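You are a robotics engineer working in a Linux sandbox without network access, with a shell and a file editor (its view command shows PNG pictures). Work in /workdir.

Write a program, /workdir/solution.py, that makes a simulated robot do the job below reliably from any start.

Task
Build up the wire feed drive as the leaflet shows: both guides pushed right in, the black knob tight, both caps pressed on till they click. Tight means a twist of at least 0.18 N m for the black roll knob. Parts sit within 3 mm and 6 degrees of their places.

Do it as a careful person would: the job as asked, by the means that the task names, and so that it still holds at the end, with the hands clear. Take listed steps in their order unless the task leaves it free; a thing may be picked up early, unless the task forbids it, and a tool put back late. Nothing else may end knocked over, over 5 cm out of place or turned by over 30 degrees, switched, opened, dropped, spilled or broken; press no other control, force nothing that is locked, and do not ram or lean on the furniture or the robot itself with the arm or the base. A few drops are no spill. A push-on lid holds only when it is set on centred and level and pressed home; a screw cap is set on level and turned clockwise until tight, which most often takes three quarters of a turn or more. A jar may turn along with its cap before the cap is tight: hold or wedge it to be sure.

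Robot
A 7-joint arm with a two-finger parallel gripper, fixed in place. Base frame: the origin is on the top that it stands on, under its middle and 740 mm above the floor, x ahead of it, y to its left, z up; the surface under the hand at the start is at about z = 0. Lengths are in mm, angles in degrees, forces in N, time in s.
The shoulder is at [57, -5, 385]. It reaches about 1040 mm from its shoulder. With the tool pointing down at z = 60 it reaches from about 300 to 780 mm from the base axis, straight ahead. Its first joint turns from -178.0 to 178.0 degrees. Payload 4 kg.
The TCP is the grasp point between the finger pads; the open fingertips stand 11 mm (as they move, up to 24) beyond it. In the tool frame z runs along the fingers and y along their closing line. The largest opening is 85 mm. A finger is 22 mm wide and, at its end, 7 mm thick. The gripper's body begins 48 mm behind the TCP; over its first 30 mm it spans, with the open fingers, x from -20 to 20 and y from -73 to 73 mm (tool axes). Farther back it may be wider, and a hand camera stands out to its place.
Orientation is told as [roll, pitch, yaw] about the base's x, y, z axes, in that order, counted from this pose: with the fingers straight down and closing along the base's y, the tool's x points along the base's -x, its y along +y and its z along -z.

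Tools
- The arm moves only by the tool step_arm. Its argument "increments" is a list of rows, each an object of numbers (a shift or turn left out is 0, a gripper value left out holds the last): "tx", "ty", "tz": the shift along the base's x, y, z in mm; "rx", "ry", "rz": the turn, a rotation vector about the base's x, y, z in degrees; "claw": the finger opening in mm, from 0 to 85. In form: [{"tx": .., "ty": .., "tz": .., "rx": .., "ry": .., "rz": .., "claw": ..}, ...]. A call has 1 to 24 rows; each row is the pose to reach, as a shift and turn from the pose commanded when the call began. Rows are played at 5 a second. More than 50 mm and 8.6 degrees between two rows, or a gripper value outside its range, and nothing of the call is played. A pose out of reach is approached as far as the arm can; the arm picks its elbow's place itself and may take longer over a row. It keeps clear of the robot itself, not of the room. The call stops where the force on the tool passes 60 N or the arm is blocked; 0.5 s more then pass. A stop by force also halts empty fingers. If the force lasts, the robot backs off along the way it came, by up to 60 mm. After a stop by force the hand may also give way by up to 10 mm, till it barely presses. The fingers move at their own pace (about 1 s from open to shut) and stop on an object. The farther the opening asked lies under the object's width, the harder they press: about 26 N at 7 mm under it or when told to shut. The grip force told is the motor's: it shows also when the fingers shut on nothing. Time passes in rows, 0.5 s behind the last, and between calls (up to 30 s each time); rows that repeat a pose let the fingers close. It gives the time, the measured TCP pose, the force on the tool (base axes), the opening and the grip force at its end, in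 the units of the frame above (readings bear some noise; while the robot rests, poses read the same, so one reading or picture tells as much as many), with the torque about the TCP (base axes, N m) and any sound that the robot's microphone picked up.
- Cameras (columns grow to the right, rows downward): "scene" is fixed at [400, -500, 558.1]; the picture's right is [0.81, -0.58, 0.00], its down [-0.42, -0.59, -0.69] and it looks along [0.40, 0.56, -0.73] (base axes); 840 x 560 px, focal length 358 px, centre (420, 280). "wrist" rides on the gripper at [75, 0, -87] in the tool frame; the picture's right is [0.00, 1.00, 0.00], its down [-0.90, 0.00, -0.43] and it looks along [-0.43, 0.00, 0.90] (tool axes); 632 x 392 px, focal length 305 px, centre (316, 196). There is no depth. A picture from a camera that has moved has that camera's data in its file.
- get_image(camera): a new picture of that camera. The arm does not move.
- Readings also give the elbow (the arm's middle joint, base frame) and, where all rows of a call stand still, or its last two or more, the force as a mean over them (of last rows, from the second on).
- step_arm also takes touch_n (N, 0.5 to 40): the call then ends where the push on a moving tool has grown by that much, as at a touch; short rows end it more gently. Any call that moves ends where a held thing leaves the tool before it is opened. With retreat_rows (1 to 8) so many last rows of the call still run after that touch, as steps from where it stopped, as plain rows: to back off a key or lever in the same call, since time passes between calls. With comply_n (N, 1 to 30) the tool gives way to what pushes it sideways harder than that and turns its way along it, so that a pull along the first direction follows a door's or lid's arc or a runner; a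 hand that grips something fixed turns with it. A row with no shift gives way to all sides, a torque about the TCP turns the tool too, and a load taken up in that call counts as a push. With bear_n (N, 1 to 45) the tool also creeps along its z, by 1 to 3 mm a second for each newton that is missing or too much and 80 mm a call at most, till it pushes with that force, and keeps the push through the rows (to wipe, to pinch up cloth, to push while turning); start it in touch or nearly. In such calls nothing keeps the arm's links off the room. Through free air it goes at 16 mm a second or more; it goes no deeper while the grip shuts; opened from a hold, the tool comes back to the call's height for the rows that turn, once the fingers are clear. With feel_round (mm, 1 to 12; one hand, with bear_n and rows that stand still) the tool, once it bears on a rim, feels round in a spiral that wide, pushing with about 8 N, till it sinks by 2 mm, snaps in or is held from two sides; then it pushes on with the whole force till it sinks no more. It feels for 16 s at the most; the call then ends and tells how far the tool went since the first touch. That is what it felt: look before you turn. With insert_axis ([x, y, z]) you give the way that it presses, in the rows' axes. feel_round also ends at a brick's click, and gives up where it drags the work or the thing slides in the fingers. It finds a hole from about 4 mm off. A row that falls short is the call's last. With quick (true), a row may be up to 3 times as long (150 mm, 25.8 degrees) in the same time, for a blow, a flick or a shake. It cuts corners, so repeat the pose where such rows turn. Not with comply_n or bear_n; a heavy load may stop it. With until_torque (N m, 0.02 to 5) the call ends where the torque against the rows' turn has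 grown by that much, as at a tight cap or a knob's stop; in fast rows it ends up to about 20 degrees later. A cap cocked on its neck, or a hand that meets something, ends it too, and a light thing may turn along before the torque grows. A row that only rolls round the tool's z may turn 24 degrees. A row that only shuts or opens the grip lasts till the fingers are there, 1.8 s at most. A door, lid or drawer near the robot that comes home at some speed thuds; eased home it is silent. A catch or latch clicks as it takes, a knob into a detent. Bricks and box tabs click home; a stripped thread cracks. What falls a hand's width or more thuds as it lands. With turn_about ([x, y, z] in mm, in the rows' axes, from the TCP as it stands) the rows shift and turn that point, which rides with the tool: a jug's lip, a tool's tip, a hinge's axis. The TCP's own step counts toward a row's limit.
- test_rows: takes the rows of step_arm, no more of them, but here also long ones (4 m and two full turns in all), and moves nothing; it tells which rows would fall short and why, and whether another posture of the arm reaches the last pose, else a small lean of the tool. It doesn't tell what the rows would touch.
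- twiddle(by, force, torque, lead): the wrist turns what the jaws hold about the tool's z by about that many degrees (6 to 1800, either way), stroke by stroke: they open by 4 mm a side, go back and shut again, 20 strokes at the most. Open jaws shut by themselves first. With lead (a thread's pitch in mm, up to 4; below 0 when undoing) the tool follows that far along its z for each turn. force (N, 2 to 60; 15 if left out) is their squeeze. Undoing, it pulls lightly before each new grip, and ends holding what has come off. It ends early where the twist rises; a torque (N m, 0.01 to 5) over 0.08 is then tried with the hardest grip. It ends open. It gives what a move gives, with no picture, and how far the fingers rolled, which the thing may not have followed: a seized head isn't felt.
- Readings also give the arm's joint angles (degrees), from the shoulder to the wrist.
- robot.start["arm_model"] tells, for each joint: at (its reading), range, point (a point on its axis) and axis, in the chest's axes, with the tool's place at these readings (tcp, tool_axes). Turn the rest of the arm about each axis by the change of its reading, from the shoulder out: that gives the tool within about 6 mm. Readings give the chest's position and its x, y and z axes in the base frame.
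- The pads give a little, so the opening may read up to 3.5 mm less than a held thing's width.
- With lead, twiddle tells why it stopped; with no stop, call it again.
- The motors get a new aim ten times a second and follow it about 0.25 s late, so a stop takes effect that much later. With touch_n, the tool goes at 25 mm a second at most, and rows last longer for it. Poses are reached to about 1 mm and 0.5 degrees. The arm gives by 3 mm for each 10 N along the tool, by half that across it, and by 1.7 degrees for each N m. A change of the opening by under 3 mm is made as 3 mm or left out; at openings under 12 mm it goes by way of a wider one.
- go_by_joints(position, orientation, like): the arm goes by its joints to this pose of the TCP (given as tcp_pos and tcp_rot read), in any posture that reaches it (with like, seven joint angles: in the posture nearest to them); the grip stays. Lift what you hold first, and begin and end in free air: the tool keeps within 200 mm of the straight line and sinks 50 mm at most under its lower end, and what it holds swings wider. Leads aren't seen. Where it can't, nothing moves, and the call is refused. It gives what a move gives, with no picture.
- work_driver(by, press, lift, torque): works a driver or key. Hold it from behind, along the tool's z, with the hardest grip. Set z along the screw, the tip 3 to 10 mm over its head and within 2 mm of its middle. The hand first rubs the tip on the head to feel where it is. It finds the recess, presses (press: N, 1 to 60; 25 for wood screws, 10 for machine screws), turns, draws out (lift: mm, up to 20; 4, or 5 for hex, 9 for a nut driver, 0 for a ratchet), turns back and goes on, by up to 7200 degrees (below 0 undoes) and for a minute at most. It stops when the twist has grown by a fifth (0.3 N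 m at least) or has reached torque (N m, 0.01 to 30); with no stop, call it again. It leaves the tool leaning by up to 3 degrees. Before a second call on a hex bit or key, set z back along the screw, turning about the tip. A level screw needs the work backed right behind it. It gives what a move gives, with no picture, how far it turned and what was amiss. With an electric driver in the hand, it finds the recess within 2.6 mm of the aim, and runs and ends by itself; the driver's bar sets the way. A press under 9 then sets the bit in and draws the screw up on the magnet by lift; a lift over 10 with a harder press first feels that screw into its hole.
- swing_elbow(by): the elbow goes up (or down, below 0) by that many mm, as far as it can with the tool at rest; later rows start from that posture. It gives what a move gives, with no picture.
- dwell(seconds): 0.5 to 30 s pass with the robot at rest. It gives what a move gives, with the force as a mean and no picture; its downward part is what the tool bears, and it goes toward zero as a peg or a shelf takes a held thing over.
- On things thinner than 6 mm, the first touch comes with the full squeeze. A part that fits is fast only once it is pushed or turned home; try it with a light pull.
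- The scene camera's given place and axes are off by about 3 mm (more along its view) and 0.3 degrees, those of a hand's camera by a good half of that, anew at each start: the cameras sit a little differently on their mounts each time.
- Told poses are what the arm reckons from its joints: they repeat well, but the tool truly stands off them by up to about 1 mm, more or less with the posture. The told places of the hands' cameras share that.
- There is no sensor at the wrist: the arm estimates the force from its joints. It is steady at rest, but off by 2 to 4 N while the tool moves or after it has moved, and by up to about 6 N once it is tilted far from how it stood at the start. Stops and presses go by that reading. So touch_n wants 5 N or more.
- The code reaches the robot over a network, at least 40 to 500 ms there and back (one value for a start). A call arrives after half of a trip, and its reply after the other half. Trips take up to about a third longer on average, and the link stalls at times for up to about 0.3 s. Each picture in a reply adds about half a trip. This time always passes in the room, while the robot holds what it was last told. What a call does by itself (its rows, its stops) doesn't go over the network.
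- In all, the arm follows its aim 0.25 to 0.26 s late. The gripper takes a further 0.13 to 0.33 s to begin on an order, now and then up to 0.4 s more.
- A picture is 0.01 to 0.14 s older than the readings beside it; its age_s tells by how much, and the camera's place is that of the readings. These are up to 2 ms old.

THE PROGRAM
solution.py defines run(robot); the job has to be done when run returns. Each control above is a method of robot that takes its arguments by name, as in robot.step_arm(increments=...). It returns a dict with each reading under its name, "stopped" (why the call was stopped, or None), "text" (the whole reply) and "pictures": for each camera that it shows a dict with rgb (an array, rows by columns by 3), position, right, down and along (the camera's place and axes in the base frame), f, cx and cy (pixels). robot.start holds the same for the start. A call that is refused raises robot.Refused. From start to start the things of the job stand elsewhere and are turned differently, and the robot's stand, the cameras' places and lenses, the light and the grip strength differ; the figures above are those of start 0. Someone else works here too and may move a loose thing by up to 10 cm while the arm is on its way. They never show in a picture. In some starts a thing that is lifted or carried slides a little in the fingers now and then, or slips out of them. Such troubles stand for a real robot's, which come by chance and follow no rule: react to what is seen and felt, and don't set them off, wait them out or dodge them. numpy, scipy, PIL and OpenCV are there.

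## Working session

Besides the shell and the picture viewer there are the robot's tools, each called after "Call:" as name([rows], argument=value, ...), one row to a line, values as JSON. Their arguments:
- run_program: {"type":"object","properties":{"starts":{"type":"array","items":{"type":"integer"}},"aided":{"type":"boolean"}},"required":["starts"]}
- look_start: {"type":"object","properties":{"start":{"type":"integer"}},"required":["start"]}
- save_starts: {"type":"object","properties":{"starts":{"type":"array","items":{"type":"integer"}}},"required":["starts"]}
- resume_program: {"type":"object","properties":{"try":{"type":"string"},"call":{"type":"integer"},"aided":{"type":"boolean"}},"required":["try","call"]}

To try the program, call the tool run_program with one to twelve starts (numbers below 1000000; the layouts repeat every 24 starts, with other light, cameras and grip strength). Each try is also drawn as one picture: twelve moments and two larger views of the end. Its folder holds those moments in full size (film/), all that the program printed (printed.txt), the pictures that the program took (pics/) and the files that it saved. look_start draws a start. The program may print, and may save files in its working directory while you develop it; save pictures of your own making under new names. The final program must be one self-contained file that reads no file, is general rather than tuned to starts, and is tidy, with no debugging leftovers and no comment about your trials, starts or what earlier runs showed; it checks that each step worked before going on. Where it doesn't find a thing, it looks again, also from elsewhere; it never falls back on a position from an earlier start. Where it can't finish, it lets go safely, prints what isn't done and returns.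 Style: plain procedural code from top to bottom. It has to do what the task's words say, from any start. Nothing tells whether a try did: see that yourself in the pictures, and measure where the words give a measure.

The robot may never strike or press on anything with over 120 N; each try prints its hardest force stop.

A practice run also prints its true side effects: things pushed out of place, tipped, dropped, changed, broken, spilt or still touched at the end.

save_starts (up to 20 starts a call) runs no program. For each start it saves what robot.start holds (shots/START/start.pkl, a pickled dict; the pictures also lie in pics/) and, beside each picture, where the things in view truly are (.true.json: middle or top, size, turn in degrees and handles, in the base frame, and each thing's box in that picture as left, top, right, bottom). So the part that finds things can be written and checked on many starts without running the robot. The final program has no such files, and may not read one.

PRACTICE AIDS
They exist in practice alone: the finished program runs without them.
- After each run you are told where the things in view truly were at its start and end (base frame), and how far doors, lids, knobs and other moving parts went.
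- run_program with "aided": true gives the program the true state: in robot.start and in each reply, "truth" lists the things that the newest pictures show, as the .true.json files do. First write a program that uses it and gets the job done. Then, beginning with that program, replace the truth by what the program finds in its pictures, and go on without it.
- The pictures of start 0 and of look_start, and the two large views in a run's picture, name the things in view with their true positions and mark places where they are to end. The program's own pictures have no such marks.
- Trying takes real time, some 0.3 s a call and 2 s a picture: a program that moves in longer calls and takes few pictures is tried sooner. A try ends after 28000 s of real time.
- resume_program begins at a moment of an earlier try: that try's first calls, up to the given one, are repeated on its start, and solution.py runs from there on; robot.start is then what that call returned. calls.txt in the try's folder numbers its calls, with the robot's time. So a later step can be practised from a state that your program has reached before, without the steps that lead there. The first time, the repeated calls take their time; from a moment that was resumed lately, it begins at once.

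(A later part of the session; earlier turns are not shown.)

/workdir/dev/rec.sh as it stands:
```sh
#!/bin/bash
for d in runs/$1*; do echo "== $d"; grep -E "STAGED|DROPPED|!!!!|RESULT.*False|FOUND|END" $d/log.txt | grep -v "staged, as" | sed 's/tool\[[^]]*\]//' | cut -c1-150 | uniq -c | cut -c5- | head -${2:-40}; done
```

```bash
cd /workdir && dev/rec.sh 030 36
```

```text
== runs/030_start49
  1 STAGED drive roll [84.9, 3.1, 62.0] -42
  1   DROPPED drive roll from [84.9, 3.1, 62.0] TRUE [84.8, 3.0, 68.0]  yaw-134 tilt0
  1   FOUND drive roll [84.9, 2.9, 68.0] slant0 p019
  1 STAGED black knob [234.9, -23.6, 15.0] -72
  1   DROPPED black knob from [234.9, -23.6, 15.0] TRUE [236.1, -23.3, 15.8]  yaw59 tilt0
  1   FOUND black knob [237.5, -23.0, 14.5] slant90 p027
  1   FOUND black knob [60.1, -260.7, 14.5] slant90 p037
  1   FOUND black knob [60.2, -260.8, 14.5] slant90 p041
  1 !!!! black knob: no grip on it suits its seat
  1   FOUND black knob [60.2, -260.9, 14.5] slant90 p080
  1   FOUND black knob [60.0, -260.6, 14.5] slant90 p121
  1   FOUND black knob [60.2, -260.9, 14.5] slant90 p160
  1   FOUND black knob [60.2, -260.7, 14.5] slant90 p199
  1   FOUND black knob [60.3, -260.7, 14.5] slant90 p238
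  1   FOUND black knob [60.2, -261.0, 14.5] slant90 p279
  1   FOUND black knob [60.2, -260.8, 14.5] slant90 p318
  1   FOUND black knob [60.2, -260.9, 14.5] slant90 p357
  1   FOUND black knob [60.2, -260.7, 14.5] slant90 p396
  1 !!!! black knob: no grip on it suits its seat
  1   FOUND black knob [60.2, -260.6, 14.5] slant90 p435
  1   FOUND black knob [60.2, -260.7, 14.5] slant90 p474
  1   FOUND black knob [60.2, -260.8, 14.5] slant90 p513
  1   FOUND black knob [60.3, -260.6, 14.5] slant90 p552
  1   FOUND black knob [60.2, -260.7, 14.5] slant90 p591
  1   FOUND black knob [60.2, -260.8, 14.5] slant90 p630
  1   FOUND black knob [60.3, -260.7, 14.5] slant90 p669
  1   FOUND black knob [60.2, -260.8, 14.5] slant90 p708
  1   FOUND black knob [60.3, -260.7, 14.5] slant90 p751
  1 !!!! black knob: no grip on it suits its seat
  1   FOUND black knob [60.1, -260.6, 14.5] slant90 p790
  1   FOUND black knob [60.3, -260.7, 14.5] slant90 p829
  1   FOUND black knob [60.2, -260.8, 14.5] slant90 p868
  1   FOUND black knob [60.3, -260.7, 14.5] slant90 p907
  1   FOUND black knob [60.1, -260.9, 14.5] slant90 p946
  1   FOUND black knob [60.2, -260.8, 14.5] slant90 p985
  1   FOUND black knob [60.0, -260.6, 14.5] slant90 p1024
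== runs/030_start51
  1 STAGED drive roll [-57.9, -38.6, 62.0] -34
  1   DROPPED drive roll from [-57.9, -38.6, 62.0] TRUE [-57.4, -37.6, 68.0]  yaw56 tilt0
  1   FOUND drive roll [-58.2, -38.2, 68.0] slant0 p017
  1 STAGED black knob [208.8, -17.5, 4.0] 39
  1   DROPPED black knob from [208.8, -17.5, 4.0] TRUE [209.7, -17.1, 15.7]  yaw77 tilt0
  1   FOUND black knob [208.6, -17.8, 17.5] slant0 p025
  1 STAGED blue guide [230.7, -27.6, 12.5] -172
  1   DROPPED blue guide from [230.7, -27.6, 12.5] TRUE [225.5, -29.7, 11.5]  yaw-77 tilt91
  1   FOUND blue guide [239.1, -28.1, 11.5] slant0 p048
  1 !!!! brass guide: it slipped out of the fingers
  1   DROPPED brass guide from [209.2, -48.9, 53.0] TRUE [184.4, -22.7, 11.5]  yaw-57 tilt90
  1   FOUND brass guide [199.9, -8.5, 11.5] slant0 p072
  1 !!!! brass guide: it slipped out of the fingers
  1   DROPPED brass guide from [181.3, -117.2, 41.9] TRUE [180.4, -117.5, 7.5]  yaw-115 tilt90
  1   FOUND brass guide [199.3, -126.8, 7.0] slant0 p077
  1 STAGED brass guide [42.0, 32.9, 69.5] -171
  1   DROPPED brass guide from [42.0, 32.9, 69.5] TRUE [37.2, 32.1, 68.5]  yaw-81 tilt90
  1   FOUND brass guide [57.4, 35.3, 69.5] slant0 p096
  1   FOUND pressure arm [-282.4, 70.9, 4.1] slant0 p105
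  1 STAGED pressure arm [189.3, 17.2, 10.0] -113
  1   DROPPED pressure arm from [189.3, 17.2, 10.0] TRUE [158.3, -37.5, 25.1]  yaw-113 tilt5
  1   FOUND pressure arm [163.9, -43.2, 4.1] slant0 p117
  1   FOUND pressure arm [163.7, -43.1, 4.1] slant0 p123
  1   FOUND pressure arm [162.8, -43.2, 4.1] slant0 p134
  1   FOUND pressure arm [162.5, -43.0, 4.1] slant0 p140
  1   FOUND pressure arm [162.1, -43.4, 4.1] slant0 p146
  1   FOUND pressure arm [162.0, -42.7, 4.1] slant0 p155
  1   FOUND pressure arm [161.9, -42.6, 4.1] slant0 p159
  1   FOUND pressure arm [162.1, -42.8, 4.1] slant0 p163
  1   FOUND pressure arm [161.9, -42.7, 4.1] slant0 p167
  1 !!!! pressure arm: no grip on it suits its seat
  1   FOUND pressure arm [161.5, -42.8, 4.1] slant0 p171
  1   FOUND pressure arm [161.7, -42.6, 4.1] slant0 p175
  1   FOUND pressure arm [161.2, -42.9, 4.1] slant0 p179
  1   FOUND pressure arm [161.1, -42.8, 4.1] slant0 p183
  1   FOUND pressure arm [160.7, -42.7, 4.1] slant0 p187
== runs/030_start52
  1 STAGED drive roll [86.1, 45.3, 62.0] 158
  1   DROPPED drive roll from [86.1, 45.3, 62.0] TRUE [85.8, 45.0, 68.0]  yaw-22 tilt0
  1   FOUND drive roll [85.5, 44.8, 68.0] slant0 p020
  1   FOUND black knob [-84.6, -109.9, 13.3] slant0 p027
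  1 STAGED black knob [222.7, -15.5, 4.0] -80
  1   DROPPED black knob from [222.7, -15.5, 4.0] TRUE [223.5, -16.5, 15.8]  yaw45 tilt0
  1   FOUND black knob [223.0, -16.6, 17.5] slant0 p032
  1 STAGED blue guide [25.4, 49.0, 70.5] 86
  1   DROPPED blue guide from [25.4, 49.0, 70.5] TRUE [26.1, 54.4, 70.0]  yaw-4 tilt90
  1   FOUND blue guide [27.8, 81.7, 7.5] slant0 p038
  1   FOUND blue guide [27.8, 73.6, 7.5] slant0 p040
  1   FOUND blue guide [58.4, 69.5, 7.5] slant0 p071
  1 !!!! blue guide: the fingers can't get at it
  1   FOUND blue guide [58.0, 69.4, 7.5] slant0 p098
  1 !!!! blue guide: the fingers can't get at it
  1 !!!! blue guide: it is nowhere to be seen
  1   FOUND blue guide [58.3, 69.0, 7.5] slant0 p160
  1 !!!! blue guide: the fingers can't get at it
  1   FOUND blue guide [58.4, 69.5, 7.5] slant0 p192
  1 !!!! blue guide: the fingers can't get at it
  1 !!!! blue guide: it is nowhere to be seen
  1 RESULT blue guide False
  1 !!!! Not done: blue guide, brass guide, pressure arm, red cap, pressure roller, yellow cap, tensioner.
  1 END t2156 cpu125
== runs/030_start57
  1 STAGED drive roll [-76.6, 13.6, 62.0] -46
  1   DROPPED drive roll from [-76.6, 13.6, 62.0] TRUE [-77.2, 14.2, 68.0]  yaw-135 tilt0
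  1 !!!! On the way to a view: the arm refused a move: it found no way there; nothing moved
  1   FOUND drive roll [-76.7, 13.4, 68.0] slant0 p017
  1 STAGED black knob [71.6, 38.1, 62.0] -39
  1   DROPPED black knob from [71.6, 38.1, 62.0] TRUE [70.9, 39.2, 74.2]  yaw-4 tilt0
 30 !!!! On the way to a view: no free way for the arm
  1   FOUND black knob [71.6, 38.9, 75.5] slant0 p031
  6 !!!! black knob: no free way for the arm
  1 RESULT black knob False
  1 !!!! Not done: black knob, blue guide, brass guide, pressure arm, red cap, pressure roller, yellow cap, tensioner.
  1 END t423 cpu116
```

```bash
cd /workdir && awk '/STAGED black/{c=1} c' runs/030_start49/log.txt | grep -E "grip|examine|move|FOUND|SET_DOWN|sightings black knob 2" | cut -c1-230 | head -22; echo; awk '/STAGED pressure arm/{c=1} c' runs/030_start51/log.txt | grep -E "grip|examine|move|FOUND|SET_DOWN" | cut -c1-190 | head -12; echo;  awk '/STAGED black/{c=1} c' runs/030_start57/log.txt | head -14 | cut -c1-220; grep FAILED runs/030_start57/log.txt | cut -c1-200
```

```text
  sightings black knob 2 [([246.2, -12.6, 14.5], 90, 'seen0.58 edges0.50 col0.92 ap0.92'), ([231.0, -34.9, 9.5], 62, 'seen0.50 edges0.44 col0.94 ap0.98'), ([244.6, -12.2, 14.5], 90, 'seen0.55 edges0.44 col0.92 ap0.92')] TRUE [236.
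  FOUND black knob [237.5, -23.0, 14.5] slant90 p027
  grip tier=1 turn75 w30 tilt38 room5.8 open44 at [246.2, -12.6, 14.5] slant90
  examine black knob seen0.62 edges0.33 col0.87 ap0.91 moved [-2.  0.] 0 TRUE [236.1, -23.3, 15.8] tool[1.5, 1.1, 73.8] yaw59 tilt0
    move {'touch_n': 8} to [238.6, -27.6, 31.2] t317.7 H[238.5, -27.6, 31.4] F[0.2, 0.5, 0.3] w44.5  
SET_DOWN t321 cpu47
    move {'touch_n': 6} to [62.6, -137.2, 19.1] t337.0 H[62.7, -137.4, 22.2] F[1.9, 0.2, -0.5] w31.6  stopped in row 13: TOUCH; the commanded pose now lies on the row's lin
  grip tier=0 turn30 w30 tilt0 room10.8 open44 at [60.0, -120.0, -0.2] slant0
  examine black knob seen1.00 edges0.35 col0.63 ap0.93 moved [1.  2.3] 0 TRUE [56.3, -124.7, 14.8] tool[-6.4, 0.0, 73.6] yaw16 tilt90
  grip tier=2 turn255 w30 tilt35 room17.1 open44 at [60.0, -122.5, 23.8] slant180
  examine black knob seen1.00 edges0.45 col0.95 ap0.87 moved [5.2 3.8] -0 TRUE [56.3, -124.7, 14.8] tool[-0.8, 4.1, 69.8] yaw16 tilt90
    move {'touch_n': 8} to [59.3, -128.2, 26.5] t366.3 H[59.6, -128.2, 26.4] F[-0.2, 0.4, 0.0] w43.3  
SET_DOWN t370 cpu51
    move {'touch_n': 6} to [60.9, -257.6, 18.9] t395.9 H[61.3, -257.5, 22.4] F[-3.2, -0.2, 2.0] w32.0  stopped in row 13: TOUCH; the commanded pose now lies on the row's lin
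  grip tier=1 turn255 w30 tilt43 room41.9 open44 at [60.0, -260.0, 14.8] slant90
  examine black knob seen1.00 edges0.46 col0.89 ap1.00 moved [-2.1  0.6] 0 TRUE [59.6, -270.7, 11.8] tool[-7.3, -3.9, 82.5] yaw-95 tilt0
    move {'touch_n': 8} to [51.5, -291.2, 26.3] t417.9 H[51.8, -290.6, 26.8] F[1.1, 0.3, -0.4] w43.7  
SET_DOWN t421 cpu59
    move {'touch_n': 6} to [63.9, -248.6, 28.0] t435.6 H[64.2, -248.4, 36.2] F[-2.1, -0.1, 3.9] w29.2  stopped in row 11: TOUCH; the commanded pose now lies on the row's lin
  grip tier=0 turn330 w30 tilt0 room34.5 open44 at [60.0, -260.0, -0.2] slant0
  examine black knob seen1.00 edges0.32 col0.84 ap1.00 moved [0.  0.6] 0 TRUE [59.6, -262.7, 14.8] tool[1.3, 2.0, 73.0] yaw-20 tilt90
  grip tier=2 turn285 w30 tilt35 room29.6 open44 at [59.9, -260.6, 23.8] slant180

  FOUND pressure arm [163.9, -43.2, 4.1] slant0 p117
  grip tier=1 turn270 w22 tilt15 room6.0 open36 at [190.7, 20.4, -0.9] slant0
  examine pressure arm seen0.83 edges0.48 col0.82 ap0.95 moved [  4.9 -10.8] 4 TRUE [158.3, -37.5, 25.1] tool[-10.1, 64.9, 70.1] yaw-113 tilt5
    move {'touch_n': 8} to [184.7, 18.1, 37.3] t1739.3 H[185.5, 17.6, 43.6] F[-0.1, 1.8, 2.0] w36.3  stopped in row 10: TOUCH; the commanded pose now lies on the row's lin
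  FOUND pressure arm [163.7, -43.1, 4.1] slant0 p123
  grip tier=1 turn270 w22 tilt15 room6.3 open36 at [190.3, 20.5, -0.9] slant0
  examine pressure arm seen0.84 edges0.48 col0.83 ap0.94 moved [  5.2 -11.5] 4 TRUE [157.6, -38.2, 25.1] tool[-9.9, 66.8, 70.2] yaw-113 tilt5
    move {'touch_n': 8} to [183.6, 18.1, 37.3] t1871.3 H[184.4, 17.7, 43.8] F[1.5, 2.0, 2.5] w35.9  stopped in row 10: TOUCH; the commanded pose now lies on the row's lin
  FOUND pressure arm [162.8, -43.2, 4.1] slant0 p134
  grip tier=1 turn270 w22 tilt15 room6.4 open36 at [189.6, 20.4, -0.9] slant0
  examine pressure arm seen0.83 edges0.42 col0.81 ap0.92 moved [  5.2 -10. ] 4 TRUE [157.6, -38.2, 25.1] tool[-9.1, 66.1, 70.0] yaw-113 tilt5
    move {'touch_n': 8} to [184.3, 17.4, 37.3] t2107.9 H[185.7, 16.9, 43.7] F[0.5, 2.1, 3.0] w35.5  stopped in row 10: TOUCH; the commanded pose now lies on the row's lin

STAGED black knob [71.6, 38.1, 62.0] -39
!!!! black knob: staged, as if slipped
STATE 4 t 253.8
MOUNT black knob t254 cpu42
SEARCH black knob t254 cpu42
  look p022 t270.0 H[71.7, 8.0, 159.0] F[1.0, 0.2, 0.5] w85.3  
  DROPPED black knob from [71.6, 38.1, 62.0] TRUE [70.9, 39.2, 74.2] tool[-8.0, -1.1, 90.0] yaw-4 tilt0
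  sightings black knob 1 [([148.5, 62.0, 24.0], 180, 'seen1.00 edges0.69 col0.52 ap1.00')] TRUE [70.9, 39.2, 74.2] tool[-8.0, -1.1, 90.0] yaw-4 tilt0
  look p023 t272.6 H[72.2, 7.9, 199.6] F[2.8, 0.2, 0.5] w85.3  
  sightings black knob 1 [([149.2, 61.9, 24.0], 180, 'seen1.00 edges0.72 col0.49 ap1.00')] TRUE [70.9, 39.2, 74.2] tool[-25.3, -1.5, 126.7] yaw-4 tilt0
  look p024 t289.7 H[205.4, -50.3, 102.3] F[1.8, 1.3, 1.8] w85.3  
  look p025 t299.0 H[198.6, 17.4, 100.1] F[0.9, -0.1, -1.0] w85.3  
  look p026 t316.8 H[5.4, -31.1, 160.0] F[1.0, 0.7, 1.7] w85.3  
  look p027 t320.4 H[-38.2, -4.4, 154.9] F[-0.9, -0.7, 0.8] w85.3  
    swing FAILED from [78, 36, 18, 108, 33, 38, -53] to [88, 25, 25, 135, 50, 17, -113] [205.2, -50.1, 198.6] at [78, 36, 18, 108, 33, 38, -53] [ 26.    0.4 -32. ] t115.2 H[118.4, 39.4, 208.0] F[2.2, 
    swing FAILED from [68, 48, 10, 79, 17, 59, 7] to [88, 25, 25, 135, 50, 17, -113] [205.2, -50.1, 198.6] at [78, 36, 18, 108, 33, 38, -53] [ 26.    0.4 -32. ] t115.2 H[118.4, 39.4, 208.0] F[2.2, 1.5
    swing FAILED from [49, 73, -4, 23, -16, 100, 129] to [88, 25, 25, 135, 50, 17, -113] [205.2, -50.1, 198.6] at [78, 36, 18, 108, 33, 38, -53] [ 26.    0.4 -32. ] t115.2 H[118.4, 39.4, 208.0] F[2.2,
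```

```bash
cd /workdir && ls && wc -l src/*.py && cat build.sh && cat src/10_model.py src/20_motion.py
```

```text
build.sh
dev
lay.py
m1.py
m2.py
m3.py
m4.py
m5.py
m6.py
meas.py
mk.sh
mont.py
pics
pk.py
runs
shots
solution.py
src
src_028
start0
t.py
v
  187 src/10_model.py
  205 src/20_motion.py
  316 src/30_vision.py
  188 src/40_plan.py
  217 src/50_find.py
  348 src/60_job.py
 1461 total
#!/bin/bash
# build.sh [dev files]  -> solution.py
cat src/[1-9]*.py "$@" > solution.py; python -c "import ast;ast.parse(open('solution.py').read())"; wc -l solution.py
"""Builds up the wire feed drive as its leaflet shows, guided by the wrist camera.

Lengths are in mm, angles in degrees, poses are 4 x 4 matrices.  The housing's frame has its origin
on the table midway between the two labels, x from the blue to the yellow one, y toward the leaflet.
"""
from functools import lru_cache
from itertools import chain, islice, product
from types import SimpleNamespace

import cv2
import numpy as np
from numpy.linalg import inv, norm
from scipy import ndimage
from scipy.optimize import least_squares
from scipy.spatial.transform import Rotation

job = SimpleNamespace()  # the robot, and all that has been found out so far


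# ---------------------------------------------------------------- geometry

def shift(x=0.0, y=0.0, z=0.0):
    pose = np.eye(4)
    pose[:3, 3] = x, y, z
    return pose


def spin(x=0.0, y=0.0, z=0.0):
    """The pose that turns by this rotation vector."""
    pose = np.eye(4)
    pose[:3, :3] = cv2.Rodrigues(np.radians([x, y, z], dtype=float))[0]
    return pose


def place(pose, points):
    return np.asarray(points, float) @ pose[:3, :3].T + pose[:3, 3]


def turn_between(start, end):
    """The rotation vector, in the base's axes, that leads from one pose to another."""
    return Rotation.from_matrix(end[:3, :3] @ start[:3, :3].T).as_rotvec(degrees=True)


def heading(pose):
    return np.degrees(np.arctan2(pose[1, 0], pose[0, 0]))


def slant(pose):
    """The angle between a pose's z and the vertical."""
    return np.degrees(np.arccos(np.clip(pose[2, 2], -1, 1)))


def wrap(angle, period=360):
    return (angle + period / 2) % period - period / 2


def box(x0, x1, y0, y1, z0, z1):
    """A solid: its middle, its half sizes and the radius that rounds it in x and y."""
    return ((x0 + x1) / 2, (y0 + y1) / 2, (z0 + z1) / 2, (x1 - x0) / 2, (y1 - y0) / 2, (z1 - z0) / 2, 0)


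def post(x, y, radius, z0, z1):
    return (x, y, (z0 + z1) / 2, 0, 0, (z1 - z0) / 2, radius)


def distance(points, solids):
    """How far each point is outside the nearest solid."""
    solids = np.array(solids, float)
    out = np.abs(points[:, None] - solids[:, :3]) - solids[:, 3:6]
    flat = norm(np.maximum(out[..., :2], 0), axis=2) + np.minimum(out[..., :2].max(2), 0) - solids[:, 6]
    up = out[..., 2]
    return (np.hypot(np.maximum(flat, 0), np.maximum(up, 0)) + np.minimum(np.maximum(flat, up), 0)).min(1)


def skin(solid, spacing):
    """Points on the surface of a solid."""
    middle, half, radius = np.array(solid[:3]), np.array(solid[3:6], float), solid[6]
    half[:2] += radius
    ticks = [np.linspace(-1, 1, 1 + int(np.ceil(2 * size / spacing))) for size in half]
    grid = np.array(list(product(*ticks)))
    grid = grid[np.abs(grid).max(1) > 0.999]
    if radius:
        grid[:, :2] /= np.maximum(norm(grid[:, :2], axis=1, keepdims=True), 1)
    return middle + grid * half


# ---------------------------------------------------------------- the hand and the things

DOWN = np.diag([-1.0, 1.0, -1.0, 1.0])  # the tool with its fingers straight down
FIRST_AXIS = np.array([60.0, 0.0])
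STAND = [box(-110, 130, -130, 220, 0, 105), post(-55, 175, 45, 0, 1200)]

HOUSING = [
    box(-82, 92, -52, 50, 54, 62), box(-30, 30, -51, 10, 0, 54), box(-113, -30, -45, 4, 0, 54),
    box(82, 92, -51, 49, 0, 54), box(90, 108, -51, 49, 0, 7), box(-82, -72, 0, 49, 0, 54), box(-102, -80, 10, 49, 0, 7),
    box(-52, -28, -10, 10, 0, 89), box(28, 52, -10, 10, 0, 89),
    post(0, -20.5, 11, 0, 72), post(0, -20.5, 8.5, 0, 84), post(0, -20.5, 3, 0, 96),
    post(-55, 32, 5, 0, 95), post(72, -32, 8, 0, 84), post(72, -32, 4, 0, 103),
]
CRADLES = [box(170, 240, -66, 26, 0, 4), box(201, 225, 0, 20, 0, 17), box(185, 209, -60, -40, 0, 17),
           box(176, 183, 7, 13, 0, 10), box(227, 234, -53, -47, 0, 10)]  # the guides' rack
SURROUNDINGS = [  # the other job's things and the wall
    box(325, 450, -150, 150, 0, 50), box(450, 900, -150, 150, 0, 170), box(-900, 900, 270, 900, 0, 2000),
]
LEAFLET = [box(-215, 215, 0, 150, -80, 300)]  # in the frame of its face, which leans back
GUIDE = [box(-24, 0, -7.5, 7.5, -7.5, 7.5), box(0, 28, -5, 5, -5, 5), box(28, 36, -3.5, 3.5, -3.5, 3.5)]
SOLIDS = {
    "drive roll": [post(0, 0, 20, 0, 12)],
    "black knob": [post(0, 0, 11, 0, 8), post(0, 0, 15, 7.5, 24)],
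    "blue guide": GUIDE,
    "brass guide": GUIDE,
    "pressure arm": [post(0, 0, 11, 0, 24), box(0, 138, -8, 8, 0, 10), post(55, -12, 14, 0, 10),
                     post(55, -16.5, 5, 0, 32), box(116, 138, -8, 8, 0, 39)],
    "red cap": [post(0, 0, 11, 0, 16)],
    "pressure roller": [post(0, 0, 15, 0, 12)],
    "yellow cap": [post(0, 0, 9, 0, 16)],
    "tensioner": [post(0, 0, 9, 0, 20), box(0, 74, -3, 3, 7, 13), box(74, 116, -10, 10, 0, 20)],
}
SEATS = {  # in the leaflet's order
    "drive roll": shift(0, -20.5, 72),
    "black knob": shift(0, -20.5, 84),
    "blue guide": shift(-52, 0, 78),
    "brass guide": shift(52, 0, 78) @ spin(z=180),
    "pressure arm": shift(-55, 32, 62),
    "red cap": shift(-55, 32, 86.5),
    "pressure roller": shift(0, 15.5, 72),
    "yellow cap": shift(0, 15.5, 84.5),
    "tensioner": shift(72, -32, 84) @ spin(z=90),
}
TIPPED = {  # the other ways in which a part can come to lie
    "drive roll": [spin(x=90)], "pressure roller": [spin(x=90)], "tensioner": [spin(x=90)],
    "red cap": [spin(x=90), spin(x=180)], "yellow cap": [spin(x=90), spin(x=180)],
    "black knob": [spin(x=62), spin(x=90), spin(x=180)],
    "pressure arm": [spin(y=1) @ spin(x=-90), spin(y=12) @ spin(x=90), spin(y=-7) @ spin(x=180)],
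}
RACK = {"blue guide": shift(202, 10, 18.2), "brass guide": shift(210, -50, 18.2) @ spin(z=180)}


def fingertip(opening):
    """How far the fingertips stand beyond the TCP."""
    return np.interp(opening, [0, 20, 40, 60, 85], [24.2, 24.3, 22.3, 19.0, 11.0])


def hand_solids(opening):
    """The fingers and the rest of the hand, in the tool's frame."""
    half, tip = opening / 2, fingertip(opening)
    knuckles, links = 65 + opening * 0.12, 53 + opening * 0.25
    fingers, rest = [], [box(-20, 20, -knuckles, knuckles, -90, -49), box(-20, 20, -links, links, -49, -34),
                         box(-31, 31, -38, 38, -100, -78), post(0, 0, 40, -330, -98), box(-55, -30, -17, 17, -120, -82),
                         box(30, 100, -16, 16, -116, -83), box(35, 85, -45, 45, -170, -138)]
    for side in (1, -1):
        fingers.append(box(-11, 11, *sorted((side * half, side * (half + 7))), tip - 38, tip))
        fingers.append(box(-7, 7, *sorted((side * half, side * (half + 13.5))), tip - 46, tip - 6))
        rest.append(box(-20, 20, *sorted((side * half, side * (half + 31))), tip - 70, tip - 44))
    return fingers, rest


@lru_cache(None)
def hand_points(opening):
    fingers, rest = hand_solids(opening)
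    return np.vstack([skin(solid, 3.5) for solid in fingers] + [skin(solid, 14) for solid in rest])


@lru_cache(None)
def part_points(name):
    return np.vstack([skin(solid, 6) for solid in SOLIDS[name]])


def laid(name, pose):
    """A part's pose, raised or lowered so that the part rests on the mat."""
    return shift(z=-place(pose, part_points(name))[:, 2].min()) @ pose


def clearance(points, without=None):
    """The least distance of these points from everything known on the table but the part named."""
    things = [(np.eye(4), STAND)] + [(pose, LEAFLET) for pose in job.leaflets]
    if job.housing is not None:
        things.append((job.housing, SURROUNDINGS))
    least = min(distance(place(inv(pose), points), solids).min() for pose, solids in things)
    low = points[points[:, 2] < 145]
    if len(low) and job.housing is not None:
        things = [(job.housing, HOUSING + CRADLES)]
        things += [(pose, SOLIDS[name]) for name, pose in job.parts.items() if name != without]
        least = min(least, *(distance(place(inv(pose), low), solids).min() for pose, solids in things))
    return least


# ---------------------------------------------------------------- moving the arm

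def forward(joints):
    """The tool's pose at these joint angles, with a point and the direction of each joint's axis."""
    model = job.arm_model
    frame, points, axes = shift(*job.chest), [], []
    for point, axis, angle in zip(np.array(model["point"]), np.array(model["axis"]), joints - model["at"]):
        points.append(place(frame, point))
        axes.append(frame[:3, :3] @ axis)
        frame = frame @ shift(*point) @ spin(*axis * angle) @ shift(*-point)
    tool = shift(*model["tcp"])
    tool[:3, :3] = np.transpose(model["tool_axes"])
    return frame @ tool, np.array(points), np.array(axes)


def bearing(point):
    """The direction in which the arm reaches for a point."""
    return np.degrees(np.arctan2(*(point[:2] - FIRST_AXIS)[::-1]))


def barred(joints):
    """Whether these joint angles are near ones that the robot has refused."""
    return any(np.abs(joints - refused).max() < span for refused, span in job.refusals)


def solve(pose, elbow):
    """The joint angles for a pose with the third joint set, or None near a limit or the stand."""
    reach = bearing(place(pose, [0, 0, -310]))
    joints = np.array([reach + 0.5 * elbow, 45, elbow, 85, 0, 50, heading(pose) - reach])
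    free = [0, 1, 3, 4, 5, 6]
    for _ in range(30):
        tool, points, axes = forward(joints)
        miss = np.r_[pose[:3, 3] - tool[:3, 3], 300 * np.radians(turn_between(tool, pose))]
        if norm(miss) < 0.5:
            joints = wrap(joints)
            inside = np.all(np.abs(joints) < [165, 115, 165, 141, 165, 110, 166]) and joints[3] > 20
            links = np.linspace(points[[1, 3]], points[[3, 5]], 6).reshape(-1, 3)
            return joints if inside and distance(links, STAND).min() > 75 and not barred(joints) else None
        slope = np.r_[np.cross(axes, tool[:3, 3] - points).T, 300 * axes.T][:, free]
        step = np.degrees(slope.T @ np.linalg.solve(slope @ slope.T + 100 * np.eye(6), miss))
        joints[free] += step * min(1, 20 / np.abs(step).max())
    return None


def posture(*poses):
    """The joint angles for the first pose, with an elbow that also suits the others; or None."""
    if any(norm(place(pose, [0, 0, -310]) - [*FIRST_AXIS, 385]) > 730 for pose in poses):
        return None
    for elbow in (0, -25, 25, -50, 50, -70, 70):
        joints = [solve(pose, elbow) for pose in poses]
        if all(each is not None and abs(each[6] - joints[0][6]) < 90 for each in joints):
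            return joints[0]
    return None


def note(reply):
    """Keeps the readings of a reply."""
    job.reply = reply
    job.tool = shift(*reply["tcp_pos"])
    job.tool[:3, :3] = Rotation.from_euler("xyz", reply["tcp_rot"], degrees=True).as_matrix()
    job.tool = job.tool @ DOWN
    job.opening = reply["grip_width"]
    job.clicked = job.clicked or "snap" in str(reply.get("heard"))
    if job.held and ("left the tool" in str(reply.get("stopped")) or job.opening < job.grip.width - 4):
        name, job.held, job.aim = job.held, None, job.tool
        job.lost.setdefault(name, []).append((job.tool @ job.in_hand)[:3, 3])
        raise RuntimeError("it slipped out of the fingers")
    return reply


def move(pose, claw=None, step=40, rest=1, **options):
    """Takes the tool straight to a pose, in rows of the given length."""
    way, turn = pose[:3, 3] - job.aim[:3, 3], turn_between(job.aim, pose)
    count = int(np.clip(np.ceil(max(norm(way) / step, norm(turn) / 6)), 1, 24 - rest))
    rows = []
    for share in list(np.arange(1, count + 1) / count) + [1] * rest:
        rows.append(dict(zip(("tx", "ty", "tz", "rx", "ry", "rz"), map(float, np.r_[way, turn] * share))))
        if claw is not None:
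            rows[-1]["claw"] = float(claw)
    reply = note(job.robot.step_arm(increments=rows, **options))
    followed = not reply["stopped"] and "bear_n" not in options and norm(job.tool[:3, 3] - pose[:3, 3]) < 3
    job.aim = pose if followed else job.tool
    return reply


def set_claw(opening):
    move(job.aim, claw=opening, rest=2)


def press(way, force, most):
    """Pushes along a direction, giving way to side loads, up to a force, a distance or a click.

    Tells how far the tool has gone when the load is taken off again.
    """
    start, idle = job.tool, np.array(job.reply["force"])
    for _ in range(30):
        load, gone = job.reply["force"] - idle, job.tool[:3, 3] - start[:3, 3]
        push = -load @ way
        if push > force or gone @ way > most or job.clicked or norm(job.aim[:3, 3] - job.tool[:3, 3]) > 26:
            break
        aside = (load + push * way) / 2.5 - (gone - gone @ way * way) / 2
        aim = spin(*turn_between(job.tool, start)) @ job.aim
        aim[:3, 3] = job.aim[:3, 3] + aside + way * min(4.5, (force + 3 - push) / 2)
        if move(aim, step=2)["stopped"]:
            break
        job.aim = aim
    gone = job.tool[:3, 3] - start[:3, 3]
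    move(shift(*gone - way) @ start)
    return gone @ way


def swept_clearance(joints):
    """How free the hand and what it holds are at these joint angles."""
    points = hand_points(round(job.opening))[::3]
    if job.held:
        points = np.vstack([points, place(job.in_hand, part_points(job.held))])
    points = place(forward(joints)[0], points)
    return min(clearance(points, job.held), points[:, 2].min())


def low_ways(goal, pose):
    """Ways that carry a part low over the mat, if need be round the housing's front, and lift it as late as can be."""
    gap, front = job.tool[:3, 3] - pose[:3, 3], -job.housing[:3, 1]
    far = max(norm(gap[:2]), 1)
    for reach, way in product(np.arange(0, far + 25, 25), (gap * [1, 1, 0] / far, front)):
        foot = shift(*min(reach, far) * way + [0, 0, gap[2]]) @ pose
        low = solve(foot, goal[2])
        if low is not None and swept_clearance(low) > 3:
            lane = [solve(shift(*front * max(125 + place(inv(job.housing), end[:3, 3])[1], 0)) @ end, goal[2])
                    for end in (job.tool, foot)]
            for extra in (0, 15):
                rise = [solve(shift(z=height) @ end, goal[2]) for height, end in ((extra - gap[2], foot), (extra, pose))]
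                yield from (lane[skip:] + [low] + rise for skip in (2, 1, 0))


def detours(start, goal, pose):
    """Postures by way of which the arm might get to its goal, the lowest and shortest first."""
    ends = (job.tool, start), (pose, goal)
    if job.held and pose[2, 3] > job.tool[2, 3] + 40:
        yield from low_ways(goal, pose)
    yield []
    for height in max(job.tool[2, 3], pose[2, 3]) + np.array([0, 25, 60, 110]):
        yield [solve(shift(z=height - end[2, 3]) @ end, joints[2]) for end, joints in ends]
        turn, way = turn_between(job.tool, pose), (pose - job.tool)[:2, 3]
        yield [solve(shift(*job.tool[:2, 3] + share * way, height) @ spin(*share * turn) @ shift(*-job.tool[:3, 3]) @ job.tool,
                     start[2] + share * (goal[2] - start[2])) for share in np.linspace(0, 1, 5)]
    for lift in (7, 14, 22, 32):
        yield [joints + [0, -lift, 0, 0, 0, lift, 0] for joints in (start, goal)]
    exits = [[joints, solve(shift(z=70) @ end, joints[2]), solve(end @ shift(z=-70), joints[2])] for end, joints in ends]
    for (shoulder, elbow), leave, arrive in product(((25, 85), (5, 90)), *exits):
        upright = [np.array([bearing(end[:3, 3]), shoulder, 0, elbow, 0, elbow - shoulder, joints[6]]) for end, joints in ends]
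        yield [leave, *upright, arrive]


def leg_is_free(start, end, wanted):
    """Whether the way between two postures is free; a short or upright one may be as tight as its ends."""
    start, end = np.array(start), np.array(end)
    if norm((forward(start)[0] - forward(end)[0])[:2]) < 5:
        wanted = min(wanted, max(min(swept_clearance(start), swept_clearance(end)) - 3, -3))
    count = 3 + int(np.abs((end - start) * [3, 4, 2, 3, 2, 2, 1]).max() / 6)
    return all(swept_clearance(joints) > wanted and not barred(joints) for joints in np.linspace(end, start, count))


def route(goal, pose):
    """Postures that lead to the goal through free air."""
    start, is_free = np.array(job.reply["joint angles"], float), lru_cache(None)(leg_is_free)
    ends = min(swept_clearance(start), swept_clearance(goal))
    for wanted in (10, 4, ends - 3) if job.held else (np.clip(ends - 4, 10, 25), 8, ends - 3):
        for stops in detours(start, goal, pose):
            if all(stop is not None for stop in stops):
                way = [start, *stops, goal]
                if all(is_free(tuple(a), tuple(b), wanted) for a, b in zip(way[-2::-1], way[::-1])):
                    return [b for a, b in zip(way, stops) if np.abs(a - b).max() > 0.5 < np.abs(b - goal).max()]
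    raise RuntimeError("no free way for the arm")


def swing(joints, pose, halvings=2):
    """One move by the joints, taken in halves if the robot sees no way for the whole."""
    angles = Rotation.from_matrix((pose @ DOWN)[:3, :3]).as_euler("xyz", degrees=True)
    try:
        reply = note(job.robot.go_by_joints(position=pose[:3, 3].tolist(), orientation=angles.tolist(),
                                            like=joints.tolist()))
    except job.robot.Refused as refusal:
        if not halvings:
            job.refusals.append((joints, min(np.abs(joints - job.reply["joint angles"]).max() / 2, 25)))
            raise RuntimeError(f"the arm refused a move: {refusal}")
        halfway = (joints + job.reply["joint angles"]) / 2
        swing(halfway, forward(halfway)[0], halvings - 1)
        return swing(joints, pose, halvings - 1)
    arrived = norm(job.tool[:3, 3] - pose[:3, 3]) < 3 and norm(turn_between(job.tool, pose)) < 2
    job.aim = pose if arrived else job.tool
    if not arrived:
        raise RuntimeError(f"the arm stopped on its way: {reply['stopped']}")


def travel(pose, *then):
    """Takes the tool to a pose by way of free air, in a posture that suits the poses to follow."""
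    goal = posture(pose, *then)
    if goal is None:
        raise RuntimeError("a pose is out of reach")
    for joints in route(goal, pose):
        swing(joints, forward(joints)[0])
    swing(goal, pose)
```

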